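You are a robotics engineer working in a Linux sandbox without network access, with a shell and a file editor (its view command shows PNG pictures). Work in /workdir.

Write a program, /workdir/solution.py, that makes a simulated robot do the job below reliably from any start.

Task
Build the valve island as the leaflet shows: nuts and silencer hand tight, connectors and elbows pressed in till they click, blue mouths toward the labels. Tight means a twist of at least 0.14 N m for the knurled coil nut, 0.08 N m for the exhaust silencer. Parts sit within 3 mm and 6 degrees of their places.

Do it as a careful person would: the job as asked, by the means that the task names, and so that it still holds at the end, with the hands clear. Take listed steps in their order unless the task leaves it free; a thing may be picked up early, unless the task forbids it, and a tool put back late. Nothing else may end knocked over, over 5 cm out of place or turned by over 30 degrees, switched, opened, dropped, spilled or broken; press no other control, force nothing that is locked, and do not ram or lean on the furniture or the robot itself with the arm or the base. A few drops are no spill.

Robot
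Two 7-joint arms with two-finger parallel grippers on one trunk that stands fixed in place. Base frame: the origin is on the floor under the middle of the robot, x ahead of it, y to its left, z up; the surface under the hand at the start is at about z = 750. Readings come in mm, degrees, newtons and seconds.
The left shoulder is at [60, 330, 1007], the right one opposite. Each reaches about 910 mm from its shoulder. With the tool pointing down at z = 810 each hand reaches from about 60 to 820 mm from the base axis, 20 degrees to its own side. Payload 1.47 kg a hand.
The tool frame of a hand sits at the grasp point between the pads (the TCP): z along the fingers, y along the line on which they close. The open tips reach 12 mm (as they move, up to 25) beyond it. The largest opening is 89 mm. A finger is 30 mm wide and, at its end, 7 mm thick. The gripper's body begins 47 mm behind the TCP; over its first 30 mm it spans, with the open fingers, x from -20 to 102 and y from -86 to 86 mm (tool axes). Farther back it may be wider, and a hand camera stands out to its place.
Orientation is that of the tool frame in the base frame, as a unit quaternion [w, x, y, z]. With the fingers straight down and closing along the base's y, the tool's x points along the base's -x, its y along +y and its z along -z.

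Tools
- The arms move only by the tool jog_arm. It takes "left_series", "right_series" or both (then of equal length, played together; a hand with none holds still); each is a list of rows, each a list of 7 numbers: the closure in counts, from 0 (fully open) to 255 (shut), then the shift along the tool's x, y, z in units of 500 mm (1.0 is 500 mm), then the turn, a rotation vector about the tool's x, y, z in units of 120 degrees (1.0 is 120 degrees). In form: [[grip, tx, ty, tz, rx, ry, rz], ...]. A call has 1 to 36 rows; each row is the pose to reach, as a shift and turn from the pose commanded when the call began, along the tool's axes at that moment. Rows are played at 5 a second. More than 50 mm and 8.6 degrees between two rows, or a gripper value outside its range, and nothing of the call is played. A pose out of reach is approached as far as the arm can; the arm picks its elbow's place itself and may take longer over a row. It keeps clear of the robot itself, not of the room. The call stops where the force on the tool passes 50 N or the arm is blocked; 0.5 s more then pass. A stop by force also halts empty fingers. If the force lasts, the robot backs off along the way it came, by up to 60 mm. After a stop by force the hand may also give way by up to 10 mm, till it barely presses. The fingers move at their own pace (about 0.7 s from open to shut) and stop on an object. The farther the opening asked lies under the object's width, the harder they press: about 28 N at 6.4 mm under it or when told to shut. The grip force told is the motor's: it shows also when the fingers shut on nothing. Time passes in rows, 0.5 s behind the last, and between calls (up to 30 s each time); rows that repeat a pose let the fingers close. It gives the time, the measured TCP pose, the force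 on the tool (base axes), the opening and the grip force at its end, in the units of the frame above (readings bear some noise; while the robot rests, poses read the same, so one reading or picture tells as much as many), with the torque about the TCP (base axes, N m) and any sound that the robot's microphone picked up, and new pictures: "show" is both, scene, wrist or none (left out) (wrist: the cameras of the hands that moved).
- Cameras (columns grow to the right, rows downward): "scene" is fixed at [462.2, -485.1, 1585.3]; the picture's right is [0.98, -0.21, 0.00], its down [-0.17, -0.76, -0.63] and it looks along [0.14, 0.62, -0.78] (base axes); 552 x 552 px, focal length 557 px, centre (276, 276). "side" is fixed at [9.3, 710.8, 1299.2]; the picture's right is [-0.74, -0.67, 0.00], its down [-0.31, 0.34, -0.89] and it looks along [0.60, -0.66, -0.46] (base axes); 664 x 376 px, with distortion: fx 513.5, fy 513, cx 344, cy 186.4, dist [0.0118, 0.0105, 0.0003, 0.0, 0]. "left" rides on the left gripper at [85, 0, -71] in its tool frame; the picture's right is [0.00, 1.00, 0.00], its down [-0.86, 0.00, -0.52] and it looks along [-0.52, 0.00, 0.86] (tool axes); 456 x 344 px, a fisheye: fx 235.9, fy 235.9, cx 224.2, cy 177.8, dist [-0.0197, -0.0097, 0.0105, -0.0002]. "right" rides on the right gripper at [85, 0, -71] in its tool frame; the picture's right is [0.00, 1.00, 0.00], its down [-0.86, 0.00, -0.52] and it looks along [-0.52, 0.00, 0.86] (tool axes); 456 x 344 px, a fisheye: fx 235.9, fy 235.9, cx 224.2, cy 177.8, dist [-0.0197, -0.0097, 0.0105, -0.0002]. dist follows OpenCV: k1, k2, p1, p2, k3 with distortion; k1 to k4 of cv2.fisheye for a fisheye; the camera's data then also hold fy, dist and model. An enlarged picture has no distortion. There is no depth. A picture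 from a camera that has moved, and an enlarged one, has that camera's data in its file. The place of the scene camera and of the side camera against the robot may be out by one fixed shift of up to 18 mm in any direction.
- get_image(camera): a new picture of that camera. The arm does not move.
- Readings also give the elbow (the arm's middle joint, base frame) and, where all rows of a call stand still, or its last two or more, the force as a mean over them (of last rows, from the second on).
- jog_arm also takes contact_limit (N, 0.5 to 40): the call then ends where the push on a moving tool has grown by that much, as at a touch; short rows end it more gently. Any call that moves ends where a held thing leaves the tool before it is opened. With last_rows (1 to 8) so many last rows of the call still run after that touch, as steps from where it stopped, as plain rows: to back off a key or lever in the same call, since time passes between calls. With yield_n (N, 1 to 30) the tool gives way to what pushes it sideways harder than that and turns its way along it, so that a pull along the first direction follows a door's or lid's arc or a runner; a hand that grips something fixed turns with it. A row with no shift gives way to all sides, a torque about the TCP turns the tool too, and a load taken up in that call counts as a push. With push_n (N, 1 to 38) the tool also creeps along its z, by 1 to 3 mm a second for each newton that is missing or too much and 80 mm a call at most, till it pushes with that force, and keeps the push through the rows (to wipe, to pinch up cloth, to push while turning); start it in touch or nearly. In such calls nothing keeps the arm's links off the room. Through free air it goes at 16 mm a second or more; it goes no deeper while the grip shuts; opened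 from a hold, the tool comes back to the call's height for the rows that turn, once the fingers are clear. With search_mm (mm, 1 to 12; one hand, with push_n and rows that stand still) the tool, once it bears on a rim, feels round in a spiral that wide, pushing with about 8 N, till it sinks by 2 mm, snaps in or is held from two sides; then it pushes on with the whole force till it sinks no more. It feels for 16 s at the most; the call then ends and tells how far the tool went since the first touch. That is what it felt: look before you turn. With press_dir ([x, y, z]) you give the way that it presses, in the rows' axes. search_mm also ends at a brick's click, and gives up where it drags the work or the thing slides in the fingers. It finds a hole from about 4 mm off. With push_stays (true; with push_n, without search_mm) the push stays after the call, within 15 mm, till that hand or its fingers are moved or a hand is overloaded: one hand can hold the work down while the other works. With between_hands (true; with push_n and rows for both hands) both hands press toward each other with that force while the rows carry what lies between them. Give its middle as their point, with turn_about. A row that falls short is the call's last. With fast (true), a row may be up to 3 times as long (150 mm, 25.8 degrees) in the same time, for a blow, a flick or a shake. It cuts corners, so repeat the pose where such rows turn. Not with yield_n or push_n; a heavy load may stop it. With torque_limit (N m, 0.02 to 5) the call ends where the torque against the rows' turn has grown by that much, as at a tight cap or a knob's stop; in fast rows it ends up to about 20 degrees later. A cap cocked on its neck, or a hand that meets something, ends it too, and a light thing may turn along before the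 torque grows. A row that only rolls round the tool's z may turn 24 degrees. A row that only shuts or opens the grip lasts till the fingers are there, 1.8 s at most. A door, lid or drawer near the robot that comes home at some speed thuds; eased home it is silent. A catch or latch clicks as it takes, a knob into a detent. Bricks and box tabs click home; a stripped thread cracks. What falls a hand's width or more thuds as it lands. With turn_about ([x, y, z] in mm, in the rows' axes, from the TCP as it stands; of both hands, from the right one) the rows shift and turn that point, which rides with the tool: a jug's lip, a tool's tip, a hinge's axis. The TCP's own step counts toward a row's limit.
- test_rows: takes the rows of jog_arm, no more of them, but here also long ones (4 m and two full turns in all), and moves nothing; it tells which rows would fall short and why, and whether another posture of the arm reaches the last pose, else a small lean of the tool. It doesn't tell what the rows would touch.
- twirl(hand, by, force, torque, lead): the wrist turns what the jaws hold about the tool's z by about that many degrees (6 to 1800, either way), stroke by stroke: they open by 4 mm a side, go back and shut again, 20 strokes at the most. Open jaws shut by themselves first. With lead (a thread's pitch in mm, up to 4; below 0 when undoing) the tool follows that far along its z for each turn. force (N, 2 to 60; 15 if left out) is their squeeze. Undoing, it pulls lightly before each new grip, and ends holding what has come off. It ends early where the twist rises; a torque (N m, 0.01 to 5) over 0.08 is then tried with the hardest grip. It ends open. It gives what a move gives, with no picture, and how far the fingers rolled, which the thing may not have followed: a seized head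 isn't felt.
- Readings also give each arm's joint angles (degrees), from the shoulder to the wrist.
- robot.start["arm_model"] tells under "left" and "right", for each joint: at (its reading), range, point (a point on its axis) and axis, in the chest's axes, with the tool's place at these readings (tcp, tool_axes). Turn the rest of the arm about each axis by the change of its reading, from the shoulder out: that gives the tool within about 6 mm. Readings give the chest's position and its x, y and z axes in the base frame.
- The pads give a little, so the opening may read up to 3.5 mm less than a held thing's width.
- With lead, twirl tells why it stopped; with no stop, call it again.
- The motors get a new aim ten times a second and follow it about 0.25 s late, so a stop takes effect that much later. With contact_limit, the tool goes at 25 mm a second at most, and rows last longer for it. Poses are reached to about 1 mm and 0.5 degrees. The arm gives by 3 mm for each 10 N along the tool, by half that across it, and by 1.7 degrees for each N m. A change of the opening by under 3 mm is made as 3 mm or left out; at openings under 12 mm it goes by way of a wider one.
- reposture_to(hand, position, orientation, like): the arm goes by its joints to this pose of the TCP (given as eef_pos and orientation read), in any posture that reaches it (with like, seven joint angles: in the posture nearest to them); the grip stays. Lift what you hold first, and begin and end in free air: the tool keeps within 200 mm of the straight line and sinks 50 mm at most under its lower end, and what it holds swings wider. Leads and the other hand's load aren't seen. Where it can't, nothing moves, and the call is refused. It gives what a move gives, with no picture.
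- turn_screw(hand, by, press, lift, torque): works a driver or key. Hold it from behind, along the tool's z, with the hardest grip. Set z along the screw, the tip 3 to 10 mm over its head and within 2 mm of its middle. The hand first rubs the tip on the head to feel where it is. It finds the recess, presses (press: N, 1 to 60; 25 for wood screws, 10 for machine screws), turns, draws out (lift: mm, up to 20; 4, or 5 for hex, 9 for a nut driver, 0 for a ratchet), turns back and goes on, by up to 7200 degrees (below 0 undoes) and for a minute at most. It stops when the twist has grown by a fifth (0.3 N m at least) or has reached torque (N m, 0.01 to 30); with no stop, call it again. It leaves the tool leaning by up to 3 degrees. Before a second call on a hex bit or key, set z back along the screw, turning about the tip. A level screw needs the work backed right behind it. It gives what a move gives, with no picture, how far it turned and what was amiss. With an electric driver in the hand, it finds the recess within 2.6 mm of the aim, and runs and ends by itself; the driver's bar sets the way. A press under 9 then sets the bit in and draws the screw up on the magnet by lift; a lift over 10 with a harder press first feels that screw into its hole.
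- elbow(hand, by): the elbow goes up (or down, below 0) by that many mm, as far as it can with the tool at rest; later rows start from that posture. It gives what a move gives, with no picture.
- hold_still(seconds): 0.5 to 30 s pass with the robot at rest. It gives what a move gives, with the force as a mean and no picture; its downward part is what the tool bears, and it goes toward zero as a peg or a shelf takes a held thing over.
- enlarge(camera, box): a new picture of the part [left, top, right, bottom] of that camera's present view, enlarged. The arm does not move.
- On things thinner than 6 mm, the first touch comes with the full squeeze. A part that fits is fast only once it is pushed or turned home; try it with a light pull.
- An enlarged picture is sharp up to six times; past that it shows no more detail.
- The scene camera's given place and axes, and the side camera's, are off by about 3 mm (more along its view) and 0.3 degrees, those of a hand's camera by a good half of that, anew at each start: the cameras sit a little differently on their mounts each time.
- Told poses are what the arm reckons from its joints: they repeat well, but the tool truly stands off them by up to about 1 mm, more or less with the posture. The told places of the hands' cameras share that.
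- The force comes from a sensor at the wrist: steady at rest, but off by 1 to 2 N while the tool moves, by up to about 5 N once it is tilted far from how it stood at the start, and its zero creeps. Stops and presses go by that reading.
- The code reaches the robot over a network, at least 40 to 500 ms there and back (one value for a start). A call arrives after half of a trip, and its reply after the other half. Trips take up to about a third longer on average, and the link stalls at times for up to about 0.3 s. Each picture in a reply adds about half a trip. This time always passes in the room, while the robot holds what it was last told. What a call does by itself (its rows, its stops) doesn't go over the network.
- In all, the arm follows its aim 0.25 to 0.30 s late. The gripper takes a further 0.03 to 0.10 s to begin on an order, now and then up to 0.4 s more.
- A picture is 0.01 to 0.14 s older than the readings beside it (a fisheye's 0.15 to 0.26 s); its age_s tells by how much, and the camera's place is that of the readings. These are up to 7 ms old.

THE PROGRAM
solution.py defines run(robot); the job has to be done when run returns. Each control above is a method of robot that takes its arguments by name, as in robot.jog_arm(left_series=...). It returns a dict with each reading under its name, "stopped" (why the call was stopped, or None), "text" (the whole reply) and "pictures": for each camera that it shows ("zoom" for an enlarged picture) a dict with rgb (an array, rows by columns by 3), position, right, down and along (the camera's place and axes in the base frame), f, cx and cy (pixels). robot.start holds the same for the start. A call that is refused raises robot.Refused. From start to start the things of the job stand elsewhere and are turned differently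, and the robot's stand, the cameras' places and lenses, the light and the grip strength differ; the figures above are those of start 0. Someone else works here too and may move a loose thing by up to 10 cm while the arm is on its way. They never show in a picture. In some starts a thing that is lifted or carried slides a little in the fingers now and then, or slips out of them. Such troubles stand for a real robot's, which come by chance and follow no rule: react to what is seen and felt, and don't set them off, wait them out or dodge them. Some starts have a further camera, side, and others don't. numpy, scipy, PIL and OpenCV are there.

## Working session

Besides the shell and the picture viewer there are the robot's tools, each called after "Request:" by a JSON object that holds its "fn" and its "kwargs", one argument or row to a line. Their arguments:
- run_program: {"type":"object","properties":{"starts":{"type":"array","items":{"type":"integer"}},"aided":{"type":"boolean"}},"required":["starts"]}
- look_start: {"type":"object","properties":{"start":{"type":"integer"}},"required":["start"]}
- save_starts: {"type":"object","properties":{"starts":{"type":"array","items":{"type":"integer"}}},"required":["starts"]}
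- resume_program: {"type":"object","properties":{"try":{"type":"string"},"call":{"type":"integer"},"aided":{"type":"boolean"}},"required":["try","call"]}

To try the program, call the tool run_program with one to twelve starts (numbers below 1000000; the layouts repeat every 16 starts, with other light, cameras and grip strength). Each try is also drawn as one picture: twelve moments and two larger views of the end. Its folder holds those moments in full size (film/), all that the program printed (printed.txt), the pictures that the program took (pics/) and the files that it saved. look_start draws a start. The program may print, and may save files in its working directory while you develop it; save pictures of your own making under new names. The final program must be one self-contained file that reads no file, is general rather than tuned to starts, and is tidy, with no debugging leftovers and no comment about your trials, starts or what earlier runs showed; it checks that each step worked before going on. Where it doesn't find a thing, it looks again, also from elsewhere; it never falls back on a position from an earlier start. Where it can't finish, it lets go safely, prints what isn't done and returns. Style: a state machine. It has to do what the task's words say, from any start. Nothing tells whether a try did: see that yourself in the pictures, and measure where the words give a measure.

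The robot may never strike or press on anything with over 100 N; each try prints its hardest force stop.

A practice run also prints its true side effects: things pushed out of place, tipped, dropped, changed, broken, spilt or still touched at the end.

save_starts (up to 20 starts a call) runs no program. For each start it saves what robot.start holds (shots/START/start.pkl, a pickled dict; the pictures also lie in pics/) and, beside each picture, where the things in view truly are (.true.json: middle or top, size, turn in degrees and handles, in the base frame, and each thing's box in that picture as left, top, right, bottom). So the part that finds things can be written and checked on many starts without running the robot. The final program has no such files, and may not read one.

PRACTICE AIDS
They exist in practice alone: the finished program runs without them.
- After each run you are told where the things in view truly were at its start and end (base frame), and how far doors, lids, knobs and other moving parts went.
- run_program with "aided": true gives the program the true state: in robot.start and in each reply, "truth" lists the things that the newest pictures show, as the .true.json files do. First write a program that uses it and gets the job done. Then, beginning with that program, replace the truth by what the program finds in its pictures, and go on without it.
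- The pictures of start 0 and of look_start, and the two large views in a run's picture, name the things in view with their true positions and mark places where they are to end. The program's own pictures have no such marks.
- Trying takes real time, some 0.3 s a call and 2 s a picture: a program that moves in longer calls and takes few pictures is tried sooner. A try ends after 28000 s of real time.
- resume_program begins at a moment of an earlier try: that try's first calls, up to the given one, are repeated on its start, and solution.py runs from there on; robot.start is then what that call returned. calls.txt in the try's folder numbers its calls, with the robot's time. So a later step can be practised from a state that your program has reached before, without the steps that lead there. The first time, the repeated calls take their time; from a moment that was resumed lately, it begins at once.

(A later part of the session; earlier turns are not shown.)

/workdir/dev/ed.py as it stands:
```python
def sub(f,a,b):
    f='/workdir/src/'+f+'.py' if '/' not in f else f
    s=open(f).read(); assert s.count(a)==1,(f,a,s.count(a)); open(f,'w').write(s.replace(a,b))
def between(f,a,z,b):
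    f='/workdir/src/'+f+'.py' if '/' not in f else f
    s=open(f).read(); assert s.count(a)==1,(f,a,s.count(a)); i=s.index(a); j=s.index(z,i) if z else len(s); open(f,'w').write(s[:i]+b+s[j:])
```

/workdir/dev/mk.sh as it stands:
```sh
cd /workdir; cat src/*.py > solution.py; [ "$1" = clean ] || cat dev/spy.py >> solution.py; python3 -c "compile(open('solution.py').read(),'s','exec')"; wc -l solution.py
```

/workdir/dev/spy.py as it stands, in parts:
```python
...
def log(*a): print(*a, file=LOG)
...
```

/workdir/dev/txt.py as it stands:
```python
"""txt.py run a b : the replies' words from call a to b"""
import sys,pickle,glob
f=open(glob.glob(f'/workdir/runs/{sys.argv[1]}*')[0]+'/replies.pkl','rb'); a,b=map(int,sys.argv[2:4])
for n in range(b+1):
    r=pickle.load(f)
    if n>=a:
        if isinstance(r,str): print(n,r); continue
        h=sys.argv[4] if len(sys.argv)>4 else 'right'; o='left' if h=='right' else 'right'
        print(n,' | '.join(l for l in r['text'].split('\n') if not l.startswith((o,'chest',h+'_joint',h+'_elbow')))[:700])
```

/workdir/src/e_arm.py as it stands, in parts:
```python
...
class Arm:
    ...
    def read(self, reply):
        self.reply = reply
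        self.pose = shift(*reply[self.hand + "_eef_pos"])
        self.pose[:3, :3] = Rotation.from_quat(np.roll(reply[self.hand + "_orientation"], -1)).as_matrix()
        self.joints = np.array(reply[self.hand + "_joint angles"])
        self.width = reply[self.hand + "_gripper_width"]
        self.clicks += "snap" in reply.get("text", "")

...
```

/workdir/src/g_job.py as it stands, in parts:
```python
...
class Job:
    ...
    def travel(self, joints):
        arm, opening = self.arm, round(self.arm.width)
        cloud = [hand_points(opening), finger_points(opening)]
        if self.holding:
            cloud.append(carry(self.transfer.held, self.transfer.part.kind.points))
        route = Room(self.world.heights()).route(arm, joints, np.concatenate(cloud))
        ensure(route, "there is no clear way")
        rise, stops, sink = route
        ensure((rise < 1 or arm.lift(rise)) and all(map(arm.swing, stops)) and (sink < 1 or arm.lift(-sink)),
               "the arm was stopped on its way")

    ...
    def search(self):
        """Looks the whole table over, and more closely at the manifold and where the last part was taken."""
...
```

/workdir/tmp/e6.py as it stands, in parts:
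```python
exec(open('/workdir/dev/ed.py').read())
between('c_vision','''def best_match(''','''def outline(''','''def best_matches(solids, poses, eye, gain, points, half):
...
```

View /workdir/runs/043_start166/film.png

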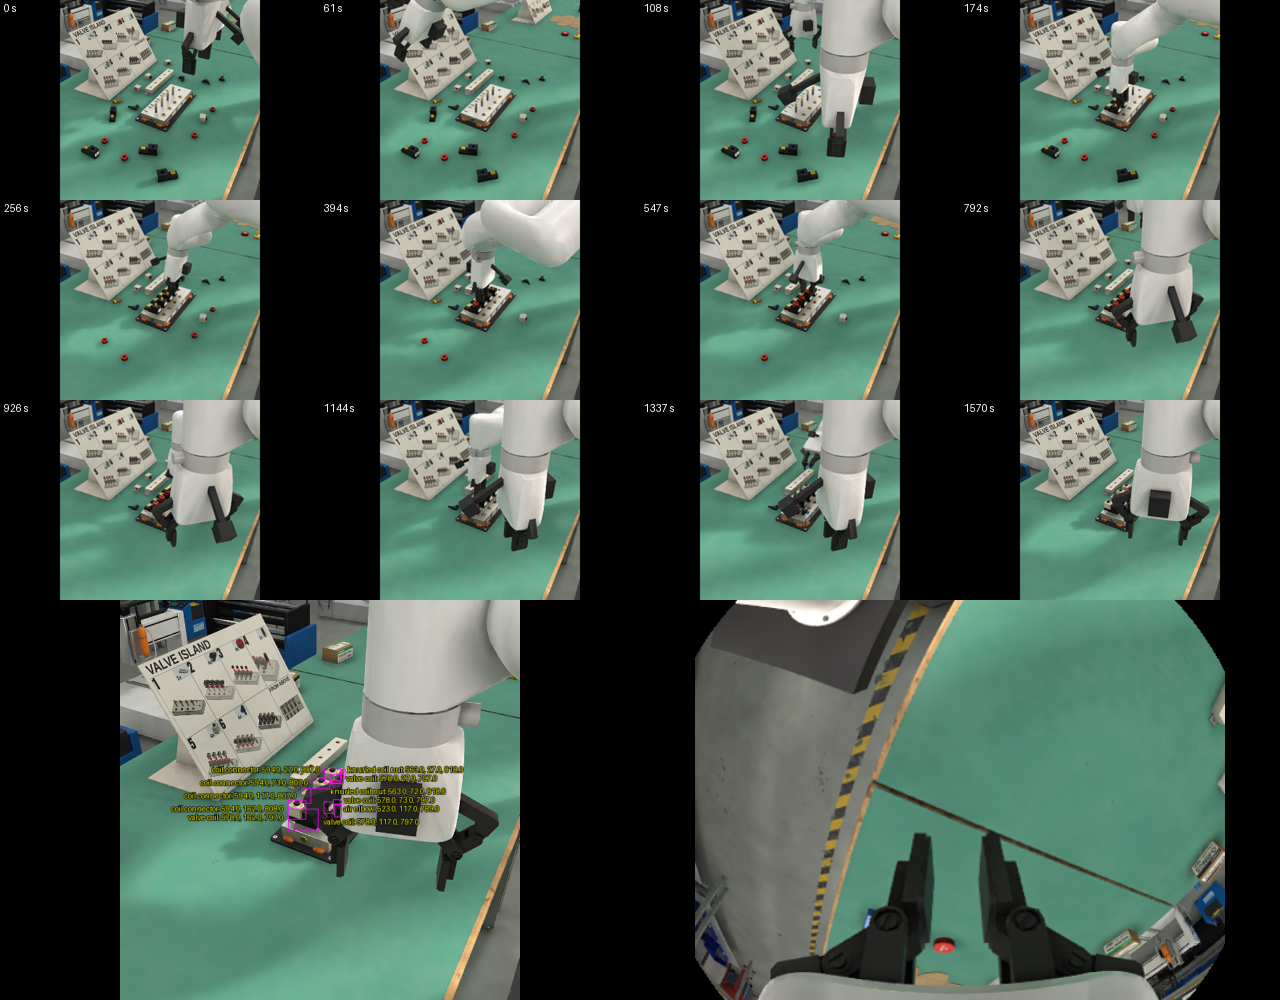

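```bash
cd /workdir; for r in 162 166; do echo == $r; n=$(grep -n "SETBACK" runs/043_start$r/log.txt | head -1 | cut -d: -f1); sed -n "$((n-16)),$((n+4))p" runs/043_start$r/log.txt | cut -c1-270; done; python3 dev/txt.py 043_start162 438 438 | cut -c1-300 | head -8; python3 dev/txt.py 043_start166 428 428 | cut -c1-300 | head -8; grep -c "snap" runs/043_*/log.txt
```

```text
== 162
release t840 cpu43  
    #426 jog r t841 r1 [ 624.3 -189.   799.6] F[-0.1, -1.0, 0.3] M-0.11 w23.7/0.1 J[38, 50, -6, 84, -53, 79, 135]  
    #427 jog r t843 r2 [ 623.8 -188.8  850.2] F[-0.1, -1.1, -0.1] M-0.1 w23.7/0.1 J[38, 45, -6, 86, -52, 82, 132]  
choose t843 cpu43  
reach t843 cpu43 right silencer [ 629.8 -209.3  784.2] up[0. 0. 1.] -> seat [507.  -70.6 774.7] pen0 
    #428 jog r t844 r1 [ 623.9 -188.8  850. ] F[-0.1, -1.2, 0.1] M-0.1 w23.7/0.0 J[38, 45, -6, 86, -52, 82, 132]  
    #429 jog r t846 r1 [ 624.3 -189.   905.5] F[0.2, -1.3, 0.5] M-0.13 w23.7/0.1 J[39, 40, -6, 85, -52, 85, 128]  
    #430 rep r t848 r2 [ 629.7 -208.7  867.2] F[0.5, 0.4, 0.1] M0.0 w23.7/0.3 J[12, 27, 0, 97, 0, 56, 77]  
grasp t850 cpu43 right silencer [ 630.2 -210.3  784.2] up[0. 0. 1.] -> seat [507.  -70.6 774.7] pen0 
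    #433 jog r t852 r2 [ 630.1 -209.6  852.3] F[0.5, 0.5, 0.5] M-0.01 w23.7/0.1 J[10, 28, 3, 98, -2, 54, 63]  
    #434 jog r t855 r3 [ 630.5 -209.7  806.9] F[0.6, 0.5, 0.3] M0.0 w23.7/0.0 J[10, 32, 2, 100, -2, 48, 63] {'contact_limit': 5.0} 
    #435 jog r t856 r2 [ 630.5 -209.8  807.3] F[0.6, 0.4, 0.7] M-0.01 w15.6/28.1 J[10, 32, 2, 100, -2, 48, 63]  
    #436 jog r t858 r2 [ 630.3 -210.   825.4] F[0.7, 0.1, -0.1] M-0.01 w15.6/28.0 J[10, 31, 2, 99, -2, 50, 63] {'contact_limit': 12} 
carry t858 cpu44  
    #437 jog r t859 r2 [ 630.3 -210.2  842.6] F[0.4, 0.6, -0.1] M-0.02 w15.6/28.3 J[10, 29, 2, 98, -1, 53, 63]  
    #438 rep r t862 r4 [ 587.  -145.1  844.6] F[0.8, 1.6, 0.2] M-0.03 w0.0/22.9 J[17, 25, 2, 105, -1, 50, -13]  stopped (right hand): the held thing left the tool; the commanded pose
SETBACK carry the arm was stopped on its way
recover t862 cpu44  
    #439 jog r t864 r2 [ 587.5 -146.6  844.5] F[0.7, 0.3, 0.3] M-0.01 w24.0/0.0 J[17, 25, 2, 105, -1, 50, -13]  
    #440 jog r t867 r3 [ 587.9 -147.5  890.3] F[0.7, 0.3, 0.1] M-0.02 w24.0/0.1 J[17, 21, 2, 102, -1, 56, -13] {'contact_limit': 28.0} 
search t867 cpu44  
== 166
choose t705 cpu39  
reach t705 cpu39 right silencer [ 679.3 -160.4  784.2] up[0. 0. 1.] -> seat [555.8 -18.5 774.7] pen0 
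    #414 rep l t708 r4 [ 304.7  443.9 1017.2] F[-0.4, -0.4, -0.1] M-0.01 w23.7/0.1 J[-24, -42, -1, 144, -1, 78, -108]  
    #415 jog r t709 r1 [ 304.1 -444.1 1017.6] F[-0.4, -0.3, 0.1] M0.0 w24.3/0.2 J[-25, -42, 0, 144, 0, 78, 64]  
    #416 rep r t712 r3 [ 679.4 -159.8  867.4] F[0.1, -0.4, 0.6] M0.0 w24.3/0.0 J[15, 39, 0, 78, 0, 63, -5]  
reach t713 cpu39 right silencer [ 680.4 -160.7  784.2] up[0. 0. 1.] -> seat [555.8 -18.5 774.7] pen0 
    #419 jog r t714 r1 [ 679.4 -160.2  867.4] F[-0.4, 0.1, -0.1] M-0.01 w24.3/0.1 J[15, 39, 0, 78, 0, 63, -5]  
    #420 rep r t716 r2 [ 680.4 -160.8  867.2] F[-0.6, 0.1, 0.2] M0.0 w24.3/0.0 J[13, 40, 3, 77, -2, 63, -35]  
grasp t717 cpu40 right silencer [ 680.2 -160.6  784.2] up[0. 0. 1.] -> seat [555.8 -18.5 774.7] pen0 
    #423 jog r t719 r2 [ 680.1 -160.7  852.8] F[-0.5, 0.0, 0.1] M-0.01 w24.3/0.0 J[12, 40, 4, 78, -3, 61, -52]  
    #424 jog r t722 r3 [ 680.3 -160.5  807.6] F[-0.1, 0.1, 0.4] M0.0 w24.3/0.0 J[12, 44, 4, 80, -3, 56, -52] {'contact_limit': 5.0} 
    #425 jog r t723 r2 [ 680.3 -160.5  807.6] F[-0.5, 0.0, 0.2] M-0.01 w15.9/27.9 J[12, 44, 4, 80, -3, 56, -52]  
    #426 jog r t724 r3 [ 680.  -160.5  826.2] F[-0.6, 0.1, -0.1] M-0.01 w15.9/27.7 J[12, 42, 4, 80, -3, 58, -52] {'contact_limit': 12} 
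carry t724 cpu40  
    #427 jog r t726 r2 [ 679.9 -160.5  843.1] F[-0.4, 0.0, 0.0] M0.0 w15.9/28.2 J[12, 41, 4, 79, -3, 60, -52]  
    #428 rep r t727 r4 [596.6 -52.4 845.1] F[-0.9, 3.4, 0.0] M0.0 w0.0/22.5 J[26, 33, 2, 92, -1, 55, -104]  stopped (right hand): the held thing left the tool; the commanded pose
SETBACK carry the arm was stopped on its way
recover t727 cpu40  
    #429 jog r t729 r2 [598.8 -56.1 844.6] F[-0.6, 0.1, -0.2] M-0.01 w24.0/0.0 J[26, 33, 2, 92, -1, 55, -104]  
    #430 jog r t732 r5 [601.3 -60.1 889.5] F[-0.3, 0.2, -0.3] M-0.01 w24.0/0.0 J[25, 30, 2, 90, -1, 60, -104] {'contact_limit': 28.0} 
search t732 cpu40  
438 time: 861.9 | right_eef_pos: [587.0, -145.1, 844.6] | right_orientation: [0.001, 0.959, 0.283, 0.0] | right_force: [0.8, 1.6, 0.2] | right_wrist_torque: [-0.2, 0.14, -0.03] | right_gripper_width: 0.0 | right_gripper_force: 22.9 | stopped (right hand): the held thing left the tool; the commanded 
428 time: 727.4 | right_eef_pos: [596.6, -52.4, 845.1] | right_orientation: [-0.002, 0.405, 0.914, 0.003] | right_force: [-0.9, 3.4, 0.0] | right_wrist_torque: [-0.38, -0.08, 0.0] | right_gripper_width: 0.0 | right_gripper_force: 22.5 | stopped (right hand): the held thing left the tool; the command
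runs/043_start162/log.txt:8
runs/043_start165/log.txt:8
runs/043_start166/log.txt:8
runs/043_start168/log.txt:8
```

```bash
cd /workdir; python3 dev/sum.py 043 | grep "coil seat" | cut -c200-700; cat dev/sum.py
```

```text
 elbo hole r0.3 l0.1 r4.1>-3.4(-0.8,-1.3) r-0.2 | elbo seat r1.5 r14.4>1.2(-0.2,-1.3) r14.2>1.3(-0.5,0.) r14.5>1.2(-0.1,-0.) | elbo table 2
eat l5.6 r6.0 r7.8>6.0(-1.6,0.6) r5.5 | elbo hole l0.2 r0.1 r0.4 l0.4 | elbo seat r14.0>1.5(-1.1,0.) r14.5>1.7(-0.3,-1.2) r1.4 l14.9>1.4(-0.5,0.8) | elbo table 2
0.5 r0.3 r0.6 r0.3 | elbo seat r14.8>1.2(-0.2,-0.3) r1.4 r14.4>1.3(-0.7,-0.9) r0.8 | elbo table 1
| elbo seat r1.3 r1.8 r1.7 r1.5 | elbo table 2
"""sum.py run : a short account of each try of that run"""
import re,sys,glob,collections
for d in sorted(sum((glob.glob(f'/workdir/runs/{r}*') for r in sys.argv[1:]),[])):
    try: L=open(d+'/log.txt').read().split('\n')
    except OSError: print(d,'no log'); continue
    print(d.split('/')[-1],[l for l in L if l.startswith('END')],open(d+'/printed.txt').read().strip().split('\n')[-1][:150])
    out={}; st=None; key=None; ev=[]; n=0; sup=collections.defaultdict(list); cnt=collections.Counter()
    for l in L:
        m=re.match(r'    #(\d+)',l)
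        if m: n=int(m[1])
        if l and l[0]!=' ': st=l.split()[0]; cnt[st]+=1
        if l.startswith('grasp'): w=l.split(); key=(w[4],re.search(r'-> (\w+)',l)[1]); hand=w[3][0]
        if l.startswith('put_down'): key=(key[0],'table')
        if l.startswith('    height') and st!='press':
            h=l.split()[1]; off=','.join(re.search(r'\[(.*)\]',l)[1].split())
            if st=='lower': out.setdefault(key,[]).append(hand+h)
            else: out[key][-1]+=f'>{h}({off})'
        if l.startswith('SETBACK') or 'REFUSED' in l or l.startswith(('put_down','search','back_off','unjam','INJECT d','shove','look_closer','LOGGER','Trace')): ev.append(f'#{n} '+l.strip()[:70].split(' cpu')[0]+f' [{key and key[0]}]')
        m=re.match(r'    fit (\S+) #\d+ support (\S+)',l)
        if m and m[1]!='<genexpr>': sup[m[1]].append(float(m[2]))
    print('   ',' | '.join(f"{k[0][:4]} {k[1]} {' '.join(v) if k[1]!='table' else len(v)}" for k,v in out.items()))
    print('    min support',{k[:14]:min(v) for k,v in sup.items()},'reach',cnt['reach'],'grasp',cnt['grasp'])
    for e in ev[:30]: print('   ',e)
```

```bash
cd /workdir; cat > dev/end.py <<'E'
"""end.py run : the last review picture of each try, side by side"""
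import sys,glob,cv2,numpy as np
ims=[]
for d in sorted(sum((glob.glob(f'/workdir/runs/{r}*') for r in sys.argv[1:]),[])):
    P=sorted(glob.glob(d+'/pics/*.png'),key=lambda p:int(p.split('/')[-1].split('_')[0]))
    im=cv2.resize(cv2.imread(P[-2]),(480,480)); cv2.putText(im,d.split('/')[-1],(5,20),0,.7,(0,255,255),2); ims.append(im)
while len(ims)%4: ims.append(ims[0]*0)
cv2.imwrite('/workdir/tmp/o.png',np.vstack([np.hstack(ims[i:i+4]) for i in range(0,len(ims),4)]))
E
python3 dev/end.py 043; for r in 162 165 166 168; do echo == $r; grep "torque_limit" runs/043_start$r/log.txt | grep -v "} *$" | sed -E 's/.* M([-0-9.]+) .*limit.: ([0-9.]+).*/\1(\2)/' | cut -c1-14 | tr '\n' ' '; echo; grep "fit measure_seat" runs/043_start$r/log.txt | awk '{k=$3; if(!(k in s)){s[k]=1; print $5}}' | sort | head -3 | tr '\n' ' '; echo; done; ls runs/043_start166 runs/043_start166/pics | head -20; head -5 runs/043_start166/calls.txt
```

```text
== 162
-0.05(0.161) -0.04(0.161) -0.08(0.161) -0.05(0.161) -0.05(0.161) -0.04(0.161) 0.0(0.161) 0.0(0.161) -0.04(0.092) -0.08(0.092) 
0.58 0.58 0.59 
== 165
-0.08(0.161) -0.13(0.161) -0.08(0.161) -0.09(0.161) -0.19(0.161) -0.15(0.161) -0.13(0.161) -0.11(0.161) -0.1(0.092) -0.11(0.092) 
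0.53 0.56 0.58 
== 166
-0.07(0.161) -0.07(0.161) -0.06(0.161) -0.11(0.161) -0.11(0.161) -0.12(0.161) -0.1(0.161) -0.08(0.161) 0.01(0.092) -0.07(0.092) 
0.62 0.63 0.64 
== 168
-0.06(0.161) -0.05(0.161) -0.01(0.161) -0.09(0.161) -0.08(0.161) -0.11(0.161) -0.07(0.161) -0.08(0.161) -0.11(0.092) -0.12(0.092) 
0.56 0.56 0.60 
runs/043_start166:
calls.txt
film
film.png
log.txt
pics
printed.txt
replies.pkl
solution.py

runs/043_start166/pics:
000_left.json
000_left.png
000_right.json
000_right.png
000_scene.json
000_scene.png
000_side.json
000_side.png
005_zoom.json
1 2.4 s reposture_to
2 4.7 s reposture_to
3 6.1 s hold_still
4 6.2 s enlarge
5 7.7 s hold_still
```

View /workdir/tmp/o.png

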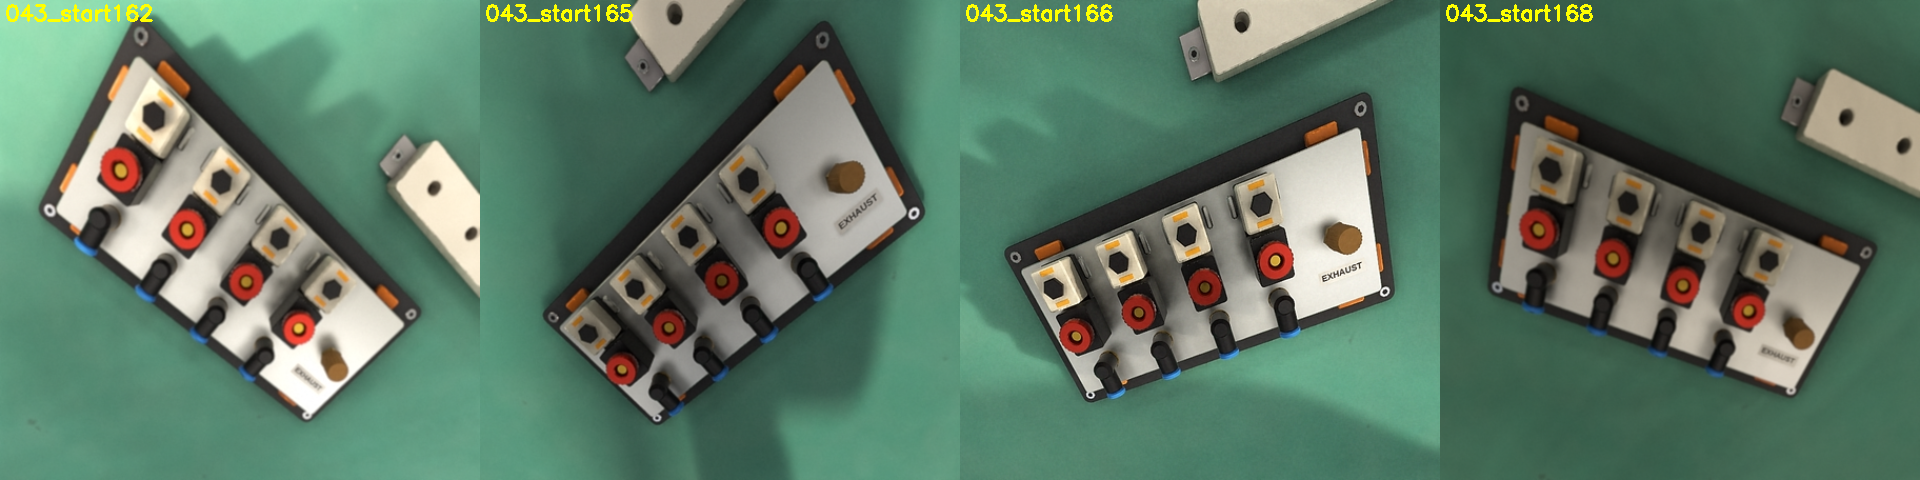

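```bash
cd /workdir; n=$(grep -n "^screw" runs/043_start162/log.txt | tail -2 | head -1 | cut -d: -f1); sed -n "$n,$((n+42))p" runs/043_start162/log.txt | cut -c1-215; grep "torque_limit" runs/043_start162/log.txt | grep -v "} *$" | awk '{print $1}' | tr -d '#' | tail -4 | while read k; do python3 dev/txt.py 043_start162 $k $k | cut -c150-700; done
```

```text
screw t690 cpu40  
    #348 jog l t693 r16 [513.5 -23.9 843.6] F[1.4, 2.6, -0.9] M-0.01 w20.4/27.6 J[-4, 40, 52, 99, -36, 60, -139] {'torque_limit': 0.161} 
    #349 jog l t695 r5 [513.5 -24.  843.7] F[0.0, 0.6, 0.0] M0.0 w28.8/0.0 J[-4, 40, 52, 99, -36, 60, -139]  
    #350 jog l t696 r2 [513.9 -24.8 840.6] F[0.1, 0.6, -0.1] M0.0 w28.8/0.1 J[-4, 41, 52, 98, -37, 60, -139]  
    #351 jog l t699 r5 [513.2 -24.7 840.3] F[0.1, 0.1, 0.1] M0.0 w28.8/0.0 J[37, 28, 2, 101, -1, 51, 113]  
    #352 jog l t701 r5 [512.7 -24.4 840. ] F[-2.1, 1.2, -0.1] M-0.02 w20.7/27.9 J[37, 28, 2, 101, -1, 51, 112]  
    #353 jog l t704 r16 [513.2 -23.7 839. ] F[-3.4, 2.7, 0.7] M0.03 w20.4/27.9 J[-4, 41, 52, 99, -37, 60, -142] {'torque_limit': 0.161} 
    #354 jog l t706 r4 [513.5 -24.7 838.9] F[0.0, 0.4, -0.1] M0.0 w29.7/0.0 J[-4, 41, 52, 98, -37, 60, -142]  
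    #355 jog l t707 r1 [513.7 -24.9 840. ] F[0.1, 0.7, -0.1] M0.0 w29.7/0.0 J[-4, 41, 52, 98, -37, 60, -142]  
    #356 jog l t710 r6 [513.8 -25.1 840.1] F[0.0, 0.5, -0.6] M0.0 w29.7/0.0 J[35, 28, 3, 101, -2, 51, 114]  
    #357 jog l t711 r5 [512.5 -24.5 840. ] F[-2.3, 2.4, 1.0] M0.0 w20.7/28.2 J[35, 28, 3, 101, -2, 52, 114]  
    #358 jog l t714 r15 [513.3 -23.8 838.9] F[-1.0, 2.1, -0.2] M0.01 w20.7/27.8 J[-4, 41, 52, 99, -37, 60, -144] {'torque_limit': 0.161} 
    #359 jog l t716 r4 [513.7 -24.5 839.1] F[0.1, 0.3, -0.3] M0.0 w29.7/0.1 J[-4, 41, 52, 99, -37, 59, -143]  
    #360 jog l t717 r1 [513.6 -24.6 840.4] F[0.0, 0.5, -0.5] M0.0 w29.7/0.1 J[-4, 41, 52, 99, -37, 59, -143]  
    #361 jog l t720 r4 [514.5 -24.2 840.4] F[0.0, 0.4, -0.3] M0.0 w29.7/0.1 J[36, 28, 3, 100, -2, 52, 113]  
    #362 jog l t722 r4 [512.7 -24.4 840.3] F[-2.5, 1.6, 0.4] M0.01 w20.7/28.1 J[36, 28, 3, 100, -2, 52, 113]  
    #363 jog l t725 r13 [513.3 -24.  839.2] F[-2.1, 3.1, 0.2] M0.02 w20.7/28.2 J[-4, 41, 52, 99, -37, 60, -143] {'torque_limit': 0.161} 
    #364 jog l t726 r2 [513.2 -24.9 839.1] F[-0.1, 0.5, -0.3] M0.0 w29.7/0.0 J[-4, 41, 52, 99, -37, 59, -143]  
    #365 jog l t728 r1 [513.3 -24.7 840.1] F[0.1, 0.5, -0.2] M0.0 w29.7/0.1 J[-4, 40, 52, 99, -37, 59, -143]  
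    #366 jog l t731 r4 [513.8 -24.3 839.8] F[0.4, 0.2, -0.4] M-0.01 w29.7/0.0 J[36, 28, 2, 100, -1, 52, 113]  
    #367 jog l t732 r5 [512.7 -24.5 840.3] F[-2.3, 1.6, 0.5] M0.02 w20.4/27.8 J[36, 28, 2, 100, -2, 52, 113]  
    #368 jog l t736 r15 [513.1 -23.8 839.1] F[-2.0, 2.9, 0.5] M0.02 w20.4/27.6 J[-4, 40, 51, 99, -36, 59, -143] {'torque_limit': 0.161} 
    #369 jog l t737 r5 [513.5 -25.  839.1] F[0.1, 0.5, -0.2] M0.0 w29.7/0.0 J[-3, 40, 51, 99, -36, 59, -143]  
    #370 jog l t738 r2 [513.4 -25.  840.1] F[-0.1, 0.6, -0.2] M0.0 w29.7/0.1 J[-3, 40, 51, 98, -36, 60, -143]  
    #371 jog l t742 r4 [513.6 -24.5 839.9] F[0.1, 0.2, -0.1] M0.0 w29.7/0.0 J[37, 28, 2, 101, -1, 51, 113]  
    #372 jog l t743 r4 [512.7 -24.1 839.9] F[-2.1, 1.7, 0.5] M0.0 w20.7/27.9 J[36, 28, 2, 101, -1, 51, 113]  
    #373 jog l t746 r13 [513.  -23.8 838.5] F[-3.3, 1.7, 0.0] M0.02 w20.7/28.2 J[-4, 41, 52, 99, -37, 60, -142] {'torque_limit': 0.161} 
    #374 jog l t748 r4 [513.8 -24.6 839.5] F[0.1, 0.4, -0.4] M0.01 w29.7/0.1 J[-4, 41, 52, 99, -37, 60, -142]  
    #375 jog l t749 r1 [513.8 -24.6 839.5] F[0.1, 0.3, -0.2] M0.0 w29.7/0.0 J[-4, 41, 52, 99, -37, 60, -142]  
    #376 jog l t752 r4 [513.7 -24.8 840.4] F[0.2, 0.5, -0.3] M0.0 w29.7/0.0 J[37, 28, 1, 100, -1, 51, 113]  
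    #377 jog l t754 r4 [512.6 -24.4 840.2] F[-2.7, 1.7, 0.5] M0.02 w20.7/27.9 J[37, 28, 2, 101, -1, 52, 112]  
    #378 jog l t757 r15 [513.2 -24.1 838.9] F[-2.2, 2.6, 0.3] M-0.01 w20.7/27.0 J[-4, 41, 52, 99, -38, 60, -143] {'torque_limit': 0.161} 
    #379 jog l t758 r4 [513.7 -24.9 839. ] F[0.2, 0.5, -0.4] M0.0 w29.7/0.1 J[-4, 41, 53, 99, -37, 59, -142]  
    #380 jog l t760 r1 [513.6 -24.9 840.3] F[0.0, 0.4, -0.2] M0.0 w29.7/0.0 J[-4, 41, 53, 99, -37, 59, -142]  
    #381 jog l t763 r4 [513.3 -25.3 840.5] F[0.0, 0.7, 0.0] M0.0 w29.7/0.1 J[37, 28, 1, 101, -1, 51, 112]  
    #382 jog l t764 r4 [512.6 -24.1 840.3] F[-3.3, 2.6, 1.8] M-0.02 w20.4/27.8 J[37, 28, 2, 101, -1, 52, 112]  
    #383 jog l t767 r13 [513.8 -23.2 839.4] F[1.4, 1.8, -0.1] M0.0 w20.7/26.8 J[4, 35, 40, 100, -27, 56, -86] {'torque_limit': 0.161} stopped in row 11 (left hand): the torque grew by the amount asked; th
    #384 jog l t769 r6 [512.4 -23.4 839.5] F[0.0, 0.6, 0.0] M0.22 w20.7/27.7 J[-5, 41, 54, 99, -38, 60, -158]  
    #385 jog l t770 r3 [512.4 -23.4 839.5] F[0.1, 0.5, -0.1] M0.01 w28.8/0.0 J[-5, 41, 54, 99, -38, 60, -159]  
    #386 jog l t772 r1 [512.7 -25.1 839.9] F[0.0, 0.4, -0.1] M0.01 w28.8/0.1 J[-5, 41, 54, 99, -38, 60, -159]  
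    #387 jog l t775 r4 [512.6 -25.7 839.5] F[-0.1, -0.2, 0.1] M0.0 w28.8/0.0 J[36, 28, 2, 101, -1, 51, 112]  
    #388 jog l t776 r3 [512.2 -25.4 839.6] F[-0.6, -1.2, 0.0] M0.03 w20.7/28.0 J[36, 28, 2, 101, -1, 51, 112]  
    #389 jog l t778 r4 [512.8 -23.8 839.5] F[0.0, 1.6, 0.1] M0.0 w20.7/27.4 J[36, 28, 2, 101, -1, 51, 109] {'torque_limit': 0.161} stopped in row 2 (left hand): the torque grew by the amount asked; the
st_torque: [-0.11, 0.1, -0.01] | right_gripper_width: 30.3 | right_gripper_force: 0.0 | stopped in row 11 (left hand): the torque grew by the amount asked; the commanded pose is now the measured one
st_torque: [-0.08, 0.09, -0.02] | right_gripper_width: 30.3 | right_gripper_force: 0.0 | stopped in row 2 (left hand): the torque grew by the amount asked; the commanded pose is now the measured one
st_torque: [-0.01, 0.08, -0.04] | right_gripper_width: 15.6 | right_gripper_force: 27.5 | right joints allow a turn about the tool's z of: [320.0, -80.0] | stopped in row 3 (right hand): the torque grew by the amount asked; the commanded pose is now the measured one
ist_torque: [-0.01, 0.08, -0.08] | right_gripper_width: 15.6 | right_gripper_force: 28.0 | right joints allow a turn about the tool's z of: [330.0, -60.0] | stopped in row 2 (right hand): the torque grew by the amount asked; the commanded pose is now the measured one
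```

```bash
cd /workdir; cat > dev/twist.py <<'E'
import re,sys,glob
for d in sorted(sum((glob.glob(f'/workdir/runs/{r}*') for r in sys.argv[1:]),[])):
    L=[l for l in open(d+'/log.txt') if re.match(r'    #\d+ jog',l)]; out=[]; first=True
    for a,b in zip(L,L[1:]):
        if 'the torque grew' in a:
            if first: out.append(re.search(r' M(\S+)',b)[1])
            first=not first
    print(d.split('/')[-1],out)
E
python3 dev/twist.py 043 041 042
cat > tmp/e1.py <<'E'
exec(open('/workdir/dev/ed.py').read())
sub('g_job','''               "the arm was stopped on its way")''','''               arm.reply["stopped"] or "the arm didn't get there")''')
E
python3 tmp/e1.py; grep -n "didn't get there" -B2 src/g_job.py
```

```text
041_start145 ['0.09', '0.07', '0.13', '0.03', '0.08']
041_start147 ['0.09', '0.13', '0.1', '0.1', '0.09']
041_start158 ['0.19', '0.04', '0.1', '0.02', '0.13']
041_start159 ['0.1', '0.17', '0.13', '0.14', '0.14']
042_start128 ['0.14', '0.06', '0.17', '0.06', '0.18']
042_start134 ['0.07', '0.16', '0.09', '0.08', '0.06']
042_start136 ['0.23', '0.17', '0.15']
042_start138 ['0.15', '0.12', '0.11', '0.16', '0.09']
043_start162 ['0.05', '0.0', '0.12', '0.22', '0.05']
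043_start165 ['0.16', '0.19', '0.14', '0.2', '0.18']
043_start166 ['0.14', '0.08', '0.18', '0.18', '0.11']
043_start168 ['0.11', '0.1', '0.11', '0.08', '0.08']
62-        rise, stops, sink = route
63-        ensure((rise < 1 or arm.lift(rise)) and all(map(arm.swing, stops)) and (sink < 1 or arm.lift(-sink)),
64:               arm.reply["stopped"] or "the arm didn't get there")
```

```bash
cd /workdir; cat > dev/twist.py <<'E'
import re,sys,glob
for d in sorted(sum((glob.glob(f'/workdir/runs/{r}*') for r in sys.argv[1:]),[])):
    out=[]; cur=None
    for l in open(d+'/log.txt'):
        if l.startswith('screw'): cur=[0,[]]; out.append(cur); prev=None
        elif l[0]!=' ': cur=None
        elif cur and re.match(r'    #\d+ jog',l):
            M=float(re.search(r' M(\S+)',l)[1]); j=int(re.search(r'J\[(.*?)\]',l)[1].split(',')[-1])
            if 'the torque grew' in l: cur[1].append(f"r{re.search(r'row (\d+)',l)[1]}(from {pm:+.2f})")
            elif 'torque_limit' in l: cur[0]+=1
            pm=M
    print(d.split('/')[-1],' | '.join(f"{n} strokes {' '.join(s)}" for n,s in out))
E
python3 dev/twist.py 043 041
```

```text
041_start145 7 strokes r11(from +0.01) r2(from +0.02) | 7 strokes r11(from -0.01) r3(from -0.03) | 7 strokes r11(from +0.00) r2(from -0.01) | 7 strokes r11(from +0.01) r2(from -0.01) | 4 strokes r13(from +0.02) r2(from +0.01)
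041_start147 7 strokes r12(from +0.00) r3(from -0.03) | 7 strokes r11(from +0.01) r3(from +0.01) | 7 strokes r10(from +0.00) r2(from +0.03) | 7 strokes r10(from +0.02) r3(from +0.05) | 5 strokes r3(from +0.01) r2(from +0.03)
041_start158 7 strokes r10(from +0.03) r2(from -0.01) | 7 strokes r11(from -0.01) r2(from -0.03) | 7 strokes r11(from +0.03) r2(from -0.07) | 7 strokes r11(from +0.04) r2(from +0.03) | 4 strokes r13(from -0.02) r2(from +0.02)
041_start159 7 strokes r11(from -0.01) r2(from -0.03) | 7 strokes r11(from -0.03) r2(from -0.03) | 7 strokes r10(from -0.01) r3(from -0.03) | 7 strokes r11(from +0.03) r2(from +0.04) | 4 strokes r13(from -0.03) r2(from -0.05)
043_start162 7 strokes r10(from -0.01) r3(from +0.00) | 7 strokes r11(from +0.00) r2(from +0.02) | 7 strokes r11(from +0.00) r3(from +0.01) | 7 strokes r11(from -0.02) r2(from +0.03) | 5 strokes r3(from +0.00) r2(from -0.04)
043_start165 7 strokes r11(from +0.00) r2(from +0.07) | 7 strokes r11(from +0.03) r2(from +0.01) | 7 strokes r11(from -0.02) r3(from +0.02) | 7 strokes r11(from +0.00) r2(from -0.02) | 5 strokes r3(from +0.00) r2(from -0.03)
043_start166 7 strokes r10(from +0.00) r2(from +0.05) | 7 strokes r10(from -0.03) r2(from +0.00) | 7 strokes r11(from -0.01) r2(from +0.01) | 7 strokes r11(from -0.01) r2(from +0.04) | 5 strokes r4(from +0.01) r2(from +0.02)
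043_start168 7 strokes r10(from +0.01) r2(from -0.02) | 7 strokes r11(from +0.00) r2(from +0.03) | 7 strokes r11(from +0.01) r2(from -0.01) | 7 strokes r11(from +0.00) r2(from -0.03) | 4 strokes r13(from +0.01) r2(from +0.00)
```

```bash
cd /workdir; sh dev/mk.sh clean; python3 - <<'E'
import ast,re,collections
s=open('solution.py').read(); t=ast.parse(s)
words=collections.Counter(re.findall(r'[A-Za-z_]\w*',s))
names=set()
for n in ast.walk(t):
    if isinstance(n,(ast.FunctionDef,ast.ClassDef)): names.add(n.name)
    if isinstance(n,ast.Name) and isinstance(n.ctx,ast.Store): names.add(n.id)
    if isinstance(n,ast.Attribute) and isinstance(n.ctx,ast.Store): names.add(n.attr)
    if isinstance(n,ast.alias): names.add(n.asname or n.name)
    if isinstance(n,ast.arg): names.add(n.arg)
print('used once:',[n for n in names if words[n]==1])
for f in ast.walk(t):
    if isinstance(f,ast.FunctionDef):
        st={n.id for n in ast.walk(f) if isinstance(n,ast.Name) and isinstance(n.ctx,ast.Store)}|{a.arg for a in f.args.args}
        ld={n.id for n in ast.walk(f) if isinstance(n,ast.Name) and isinstance(n.ctx,ast.Load)}
        u=st-ld-{'_','self'}
        if u: print(f.name,u)
print('longest',max(map(len,s.split('\n'))), 'open(' in s, 'truth' in s, re.findall(r'print\(.*',s))
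E
grep -n "#" solution.py | grep -v "^\S*# ---" | cut -c1-150
```

```text
1937 solution.py
used once: []
longest 124 False False ['print(f"{state.__name__}: {trouble}")', 'print("Not done: " + ", ".join(faults) if faults else "The valve island is built.")']
181:# The manifold's origin is at the foot of its first stem; x runs toward the exhaust, y away from the labels.
197:# The holder strip's origin is at the mouth of its first small hole.
217:    rests: list           # the sides that may be up when it lies loose, the usual one first
218:    period: float         # it looks the same after this turn about z; 0 for a round part
219:    pinches: list         # across x, y and z: the middle between the pads and the width there
220:    hold: tuple           # for fitting it: the finger tips' y and z, and the side of y that the camera sees it best from
221:    seats: list           # where it belongs on the manifold
222:    entry: float          # how far over its seat it meets the manifold
223:    bite: float           # it has gone in if it bears no higher than this over its seat
224:    leans: tuple = (0,)   # how far the hand may lean toward the labels as it fits it
225:    holes: tuple = ()     # the holes of the strip that keep it upright
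226:    depth: float = 0.0    # how deep it stands in them
227:    sink: float = 0.0     # how far its foot is under the surface when a slanted grip lets go of it
228:    turns: float = 0.0    # the turns of its thread
229:    twist: float = 0.0    # the twist (N m) that it has to bear
309:    lodged: bool = False  # it doesn't lie level on the table or stand in the strip
346:# The shut fingers' ends as their camera sees them: the plates, the ribs, and the part that isn't looked at.
350:# The gripper's body, its flange, the camera with its strut, and the box on the other side.
358:# For each colour: log red/green, log blue/green and log brightness against the table, then their spreads.
596:LEVEL, TILTED = (2, 2, 0, 0, 0, 6), (1, 1, 1, 5, 5, 5)   # how far a guess at a part's pose may be off
673:    fast: bool = False    # its part has clicked, or borne its twist
682:        self.riddles = []   # the places of things that a single picture didn't make out
1148:    tool: np.ndarray      # the tool's pose in the part's frame
1150:    then_up: np.ndarray   # the side of the part that is up when it is set down
1152:    gap: float = 4.0      # between the part and each open finger
1153:    skew: float = 0.0     # the hand comes down turned by this much, and the part turns as the jaws shut
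1166:    held: np.ndarray      # the part's pose in the tool's frame
1167:    pick: np.ndarray      # the tool's pose
1170:    place: str = None     # "seat", "hole" or "table"; "aside" where a finger only pushes the part
1419:SURVEY = ((376, 1110, 0, 330), (511, 1090, 15, 560), (652, 1077, 30, 790))  # tool x, z and lean; the x looked at
1422:MOST_MISSES, MOST_SETBACKS, MOST_TRANSFERS = 3, 9, 20   # for one part
1459:    # Getting about
1534:    # Finding things
1624:    # Taking a part
1702:    # Putting it in place
1892:    # Setbacks and the end
```

Request:
{"fn": "run_program", "kwargs": {
  "starts": [167,171,173,163],
  "aided": false
}}

```text
start 167: the program ran to its end; ended at 2370 s after 1244 calls; force stops 0; side effects: none; picture: runs/044_start167/film.png
truly, at the start (base frame, mm): valve coil middle [470.0, 239.0, 765.0], turned -169.0 degrees; valve coil middle [436.0, 136.0, 765.0], turned -157.0 degrees; valve coil middle [582.0, 234.0, 765.0], turned -169.0 degrees; valve coil middle [633.0, 149.0, 765.0], turned -17.0 degrees; knurled coil nut middle [430.0, -13.0, 756.0], turned 2.0 degrees; knurled coil nut middle [758.0, 55.0, 756.0], turned 5.0 degrees; knurled coil nut middle [535.0, 282.0, 756.0], turned -152.0 degrees; knurled coil nut middle [606.0, 345.0, 756.0], turned 33.0 degrees; coil connector middle [725.0, -272.0, 761.0], turned -129.0 degrees; coil connector middle [451.0, -288.0, 761.0], turned -136.0 degrees; coil connector middle [684.0, -389.0, 761.0], turned 115.0 degrees; coil connector middle [759.0, -219.0, 761.0], turned -80.0 degrees; air elbow middle [757.0, -130.0, 757.0], turned 142.0 degrees; air elbow middle [541.0, -268.0, 757.0], turned -60.0 degrees; air elbow middle [639.0, 79.0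, 759.0], turned 8.0 degrees; air elbow middle [421.0, 55.0, 757.0], turned -142.0 degrees
truly, at the end (base frame, mm): valve coil middle [576.0, -73.0, 797.0], turned -92.0 degrees; valve coil middle [576.0, 17.0, 797.0], turned -90.0 degrees; valve coil middle [576.0, -27.0, 797.0], turned -89.0 degrees; valve coil middle [576.0, 63.0, 797.0], turned -90.0 degrees; knurled coil nut middle [562.0, 62.0, 818.0], turned 29.0 degrees; knurled coil nut middle [447.0, -22.0, 756.0], turned 159.0 degrees; knurled coil nut middle [562.0, 17.0, 818.0], turned 178.0 degrees; knurled coil nut middle [562.0, -28.0, 818.0], turned -20.0 degrees; coil connector middle [725.0, -272.0, 761.0], turned -129.0 degrees; coil connector middle [451.0, -288.0, 761.0], turned -136.0 degrees; coil connector middle [684.0, -389.0, 761.0], turned 115.0 degrees; coil connector middle [759.0, -219.0, 761.0], turned -80.0 degrees; air elbow middle [757.0, -130.0, 757.0], turned 142.0 degrees; air elbow middle [541.0, -268.0, 757.0], turned -60.0 degrees; air elbow middle [639.0, 79.0, 759.0], turned 8.0 degrees; air elbow middle [421.0, 55.0, 757.0], turned -142.0 degrees
carry: stopped (left hand): the held thing left the tool; the commanded pose is now the measured one
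screw: the thread doesn't get tight
screw: row 1 steps farther than a row can; nothing moved
grasp: the part isn't held as it should be
grasp: the part isn't held as it should be
screw: the thread doesn't get tight
screw: row 1 steps farther than a row can; nothing moved
screw: the thread doesn't get tight
grasp: the part isn't held as it should be
Not done: nut not in place, silencer not in place, connector not in place, connector not in place, connector not in place, connector not in place, elbow not in place, elbow not in place, elbow not in place, elbow not in place

start 171: the program ran to its end; ended at 1865 s after 947 calls; force stops 0; side effects: none; picture: runs/044_start171/film.png
truly, at the start (base frame, mm): valve coil middle [637.0, 163.0, 765.0], turned 165.0 degrees; valve coil middle [731.0, 97.0, 765.0], turned 6.0 degrees; valve coil middle [753.0, 183.0, 765.0], turned 96.0 degrees; valve coil middle [443.0, 206.0, 765.0], turned 149.0 degrees; knurled coil nut middle [545.0, 83.0, 756.0], turned -113.0 degrees; knurled coil nut middle [643.0, 284.0, 756.0], turned 149.0 degrees; knurled coil nut middle [759.0, -71.0, 756.0], turned -161.0 degrees; knurled coil nut middle [575.0, 173.0, 756.0], turned 47.0 degrees; coil connector middle [665.0, -310.0, 761.0], turned 179.0 degrees; coil connector middle [476.0, -95.0, 761.0], turned -5.0 degrees; coil connector middle [675.0, -389.0, 761.0], turned 168.0 degrees; coil connector middle [427.0, -287.0, 761.0], turned 98.0 degrees; air elbow middle [438.0, -213.0, 757.0], turned -138.0 degrees; air elbow middle [747.0, -12.0, 757.0], turned 25.0 degrees; air elbow middle [609.0, -282.0, 757.0], turned 87.0 degrees; air elbow middle [508.0, -150.0, 757.0], turned -136.0 degrees
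truly, at the end (base frame, mm): valve coil middle [628.0, -33.0, 797.0], turned -90.0 degrees; valve coil middle [628.0, 12.0, 797.0], turned -90.0 degrees; valve coil middle [628.0, -123.0, 797.0], turned -90.0 degrees; valve coil middle [627.0, -78.0, 797.0], turned -90.0 degrees; knurled coil nut middle [613.0, 12.0, 818.0], turned -106.0 degrees; knurled coil nut middle [612.0, -78.0, 818.0], turned 116.0 degrees; knurled coil nut middle [612.0, -123.0, 818.0], turned -113.0 degrees; knurled coil nut middle [612.0, -33.0, 818.0], turned 44.0 degrees; coil connector middle [643.0, -78.0, 807.0], turned 90.0 degrees; coil connector middle [644.0, -33.0, 808.0], turned -90.0 degrees; coil connector middle [644.0, -123.0, 807.0], turned 90.0 degrees; coil connector middle [644.0, 12.0, 807.0], turned -89.0 degrees; air elbow middle [573.0, -33.0, 789.0], turned -90.0 degrees; air elbow middle [573.0, 12.0, 789.0], turned -90.0 degrees; air elbow middle [573.0, -123.0, 789.0], turned -90.0 degrees; air elbow middle [573.0, -78.0, 789.0], turned -90.0 degrees
The valve island is built.

start 173: the program ran to its end; ended at 1671 s after 922 calls; force stops 0; side effects: none; picture: runs/044_start173/film.png
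truly, at the start (base frame, mm): valve coil middle [402.0, 143.0, 765.0], turned 126.0 degrees; valve coil middle [449.0, 309.0, 765.0], turned 148.0 degrees; valve coil middle [636.0, 331.0, 765.0], turned -169.0 degrees; valve coil middle [693.0, 219.0, 765.0], turned 5.0 degrees; knurled coil nut middle [561.0, -308.0, 756.0], turned 168.0 degrees; knurled coil nut middle [542.0, 206.0, 756.0], turned -52.0 degrees; knurled coil nut middle [671.0, -136.0, 756.0], turned -160.0 degrees; knurled coil nut middle [617.0, 22.0, 756.0], turned -95.0 degrees; coil connector middle [561.0, -174.0, 761.0], turned 63.0 degrees; coil connector middle [358.0, -88.0, 761.0], turned 108.0 degrees; coil connector middle [624.0, 118.0, 761.0], turned 161.0 degrees; coil connector middle [472.0, -282.0, 761.0], turned 158.0 degrees; air elbow middle [697.0, -52.0, 757.0], turned -137.0 degrees; air elbow middle [359.0, -15.0, 757.0], turned -125.0 degrees; air elbow middle [492.0, -219.0, 757.0], turned 102.0 degrees; air elbow middle [693.0, 102.0, 757.0], turned 63.0 degrees
truly, at the end (base frame, mm): valve coil middle [527.0, 67.0, 797.0], turned -90.0 degrees; valve coil middle [527.0, 22.0, 797.0], turned -90.0 degrees; valve coil middle [527.0, -23.0, 797.0], turned -90.0 degrees; valve coil middle [527.0, 112.0, 797.0], turned -90.0 degrees; knurled coil nut middle [512.0, -23.0, 818.0], turned -166.0 degrees; knurled coil nut middle [512.0, 67.0, 818.0], turned -74.0 degrees; knurled coil nut middle [512.0, 22.0, 818.0], turned -8.0 degrees; knurled coil nut middle [512.0, 112.0, 818.0], turned 134.0 degrees; coil connector middle [543.0, 112.0, 807.0], turned -90.0 degrees; coil connector middle [543.0, 67.0, 807.0], turned -90.0 degrees; coil connector middle [543.0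, -23.0, 807.0], turned 90.0 degrees; coil connector middle [543.0, 22.0, 808.0], turned -90.0 degrees; air elbow middle [473.0, 22.0, 789.0], turned -90.0 degrees; air elbow middle [473.0, 67.0, 789.0], turned -90.0 degrees; air elbow middle [473.0, -23.0, 789.0], turned -90.0 degrees; air elbow middle [473.0, 112.0, 789.0], turned -90.0 degrees
The valve island is built.

start 163: the program ran to its end; ended at 1710 s after 1012 calls; force stops 0; side effects: none; picture: runs/044_start163/film.png
truly, at the start (base frame, mm): valve coil middle [424.0, 147.0, 765.0], turned -104.0 degrees; valve coil middle [574.0, 368.0, 765.0], turned -21.0 degrees; valve coil middle [469.0, 1.0, 765.0], turned -62.0 degrees; valve coil middle [790.0, 181.0, 765.0], turned 160.0 degrees; knurled coil nut middle [571.0, 276.0, 756.0], turned -7.0 degrees; knurled coil nut middle [739.0, 195.0, 756.0], turned -98.0 degrees; knurled coil nut middle [595.0, 191.0, 756.0], turned 127.0 degrees; knurled coil nut middle [680.0, 240.0, 756.0], turned -137.0 degrees; coil connector middle [616.0, -237.0, 761.0], turned -26.0 degrees; coil connector middle [562.0, -255.0, 761.0], turned 28.0 degrees; coil connector middle [761.0, 22.0, 761.0], turned -156.0 degrees; coil connector middle [429.0, -125.0, 761.0], turned -134.0 degrees; air elbow middle [784.0, -52.0, 757.0], turned -132.0 degrees; air elbow middle [735.0, -338.0, 757.0], turned -135.0 degrees; air elbow middle [542.0, -359.0, 757.0], turned 128.0 degrees; air elbow middle [495.0, -300.0, 757.0], turned -113.0 degrees
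truly, at the end (base frame, mm): valve coil middle [627.0, 17.0, 797.0], turned -90.0 degrees; valve coil middle [627.0, -29.0, 797.0], turned -91.0 degrees; valve coil middle [627.0, 62.0, 797.0], turned -90.0 degrees; valve coil middle [627.0, -73.0, 797.0], turned -90.0 degrees; knurled coil nut middle [612.0, -28.0, 818.0], turned -5.0 degrees; knurled coil nut middle [612.0, -73.0, 818.0], turned -121.0 degrees; knurled coil nut middle [612.0, 62.0, 818.0], turned 149.0 degrees; knurled coil nut middle [612.0, 17.0, 818.0], turned -158.0 degrees; coil connector middle [643.0, 61.0, 808.0], turned 90.0 degrees; coil connector middle [643.0, -29.0, 808.0], turned -91.0 degrees; coil connector middle [643.0, -73.0, 808.0], turned -91.0 degrees; coil connector middle [643.0, 17.0, 807.0], turned 90.0 degrees; air elbow middle [572.0, -28.0, 789.0], turned -90.0 degrees; air elbow middle [572.0, -73.0, 789.0], turned -90.0 degrees; air elbow middle [573.0, 17.0, 789.0], turned -90.0 degrees; air elbow middle [573.0, 62.0, 789.0], turned -91.0 degrees
grasp: the part isn't held as it should be
lower: the part isn't held as it should be
The valve island is built.
```

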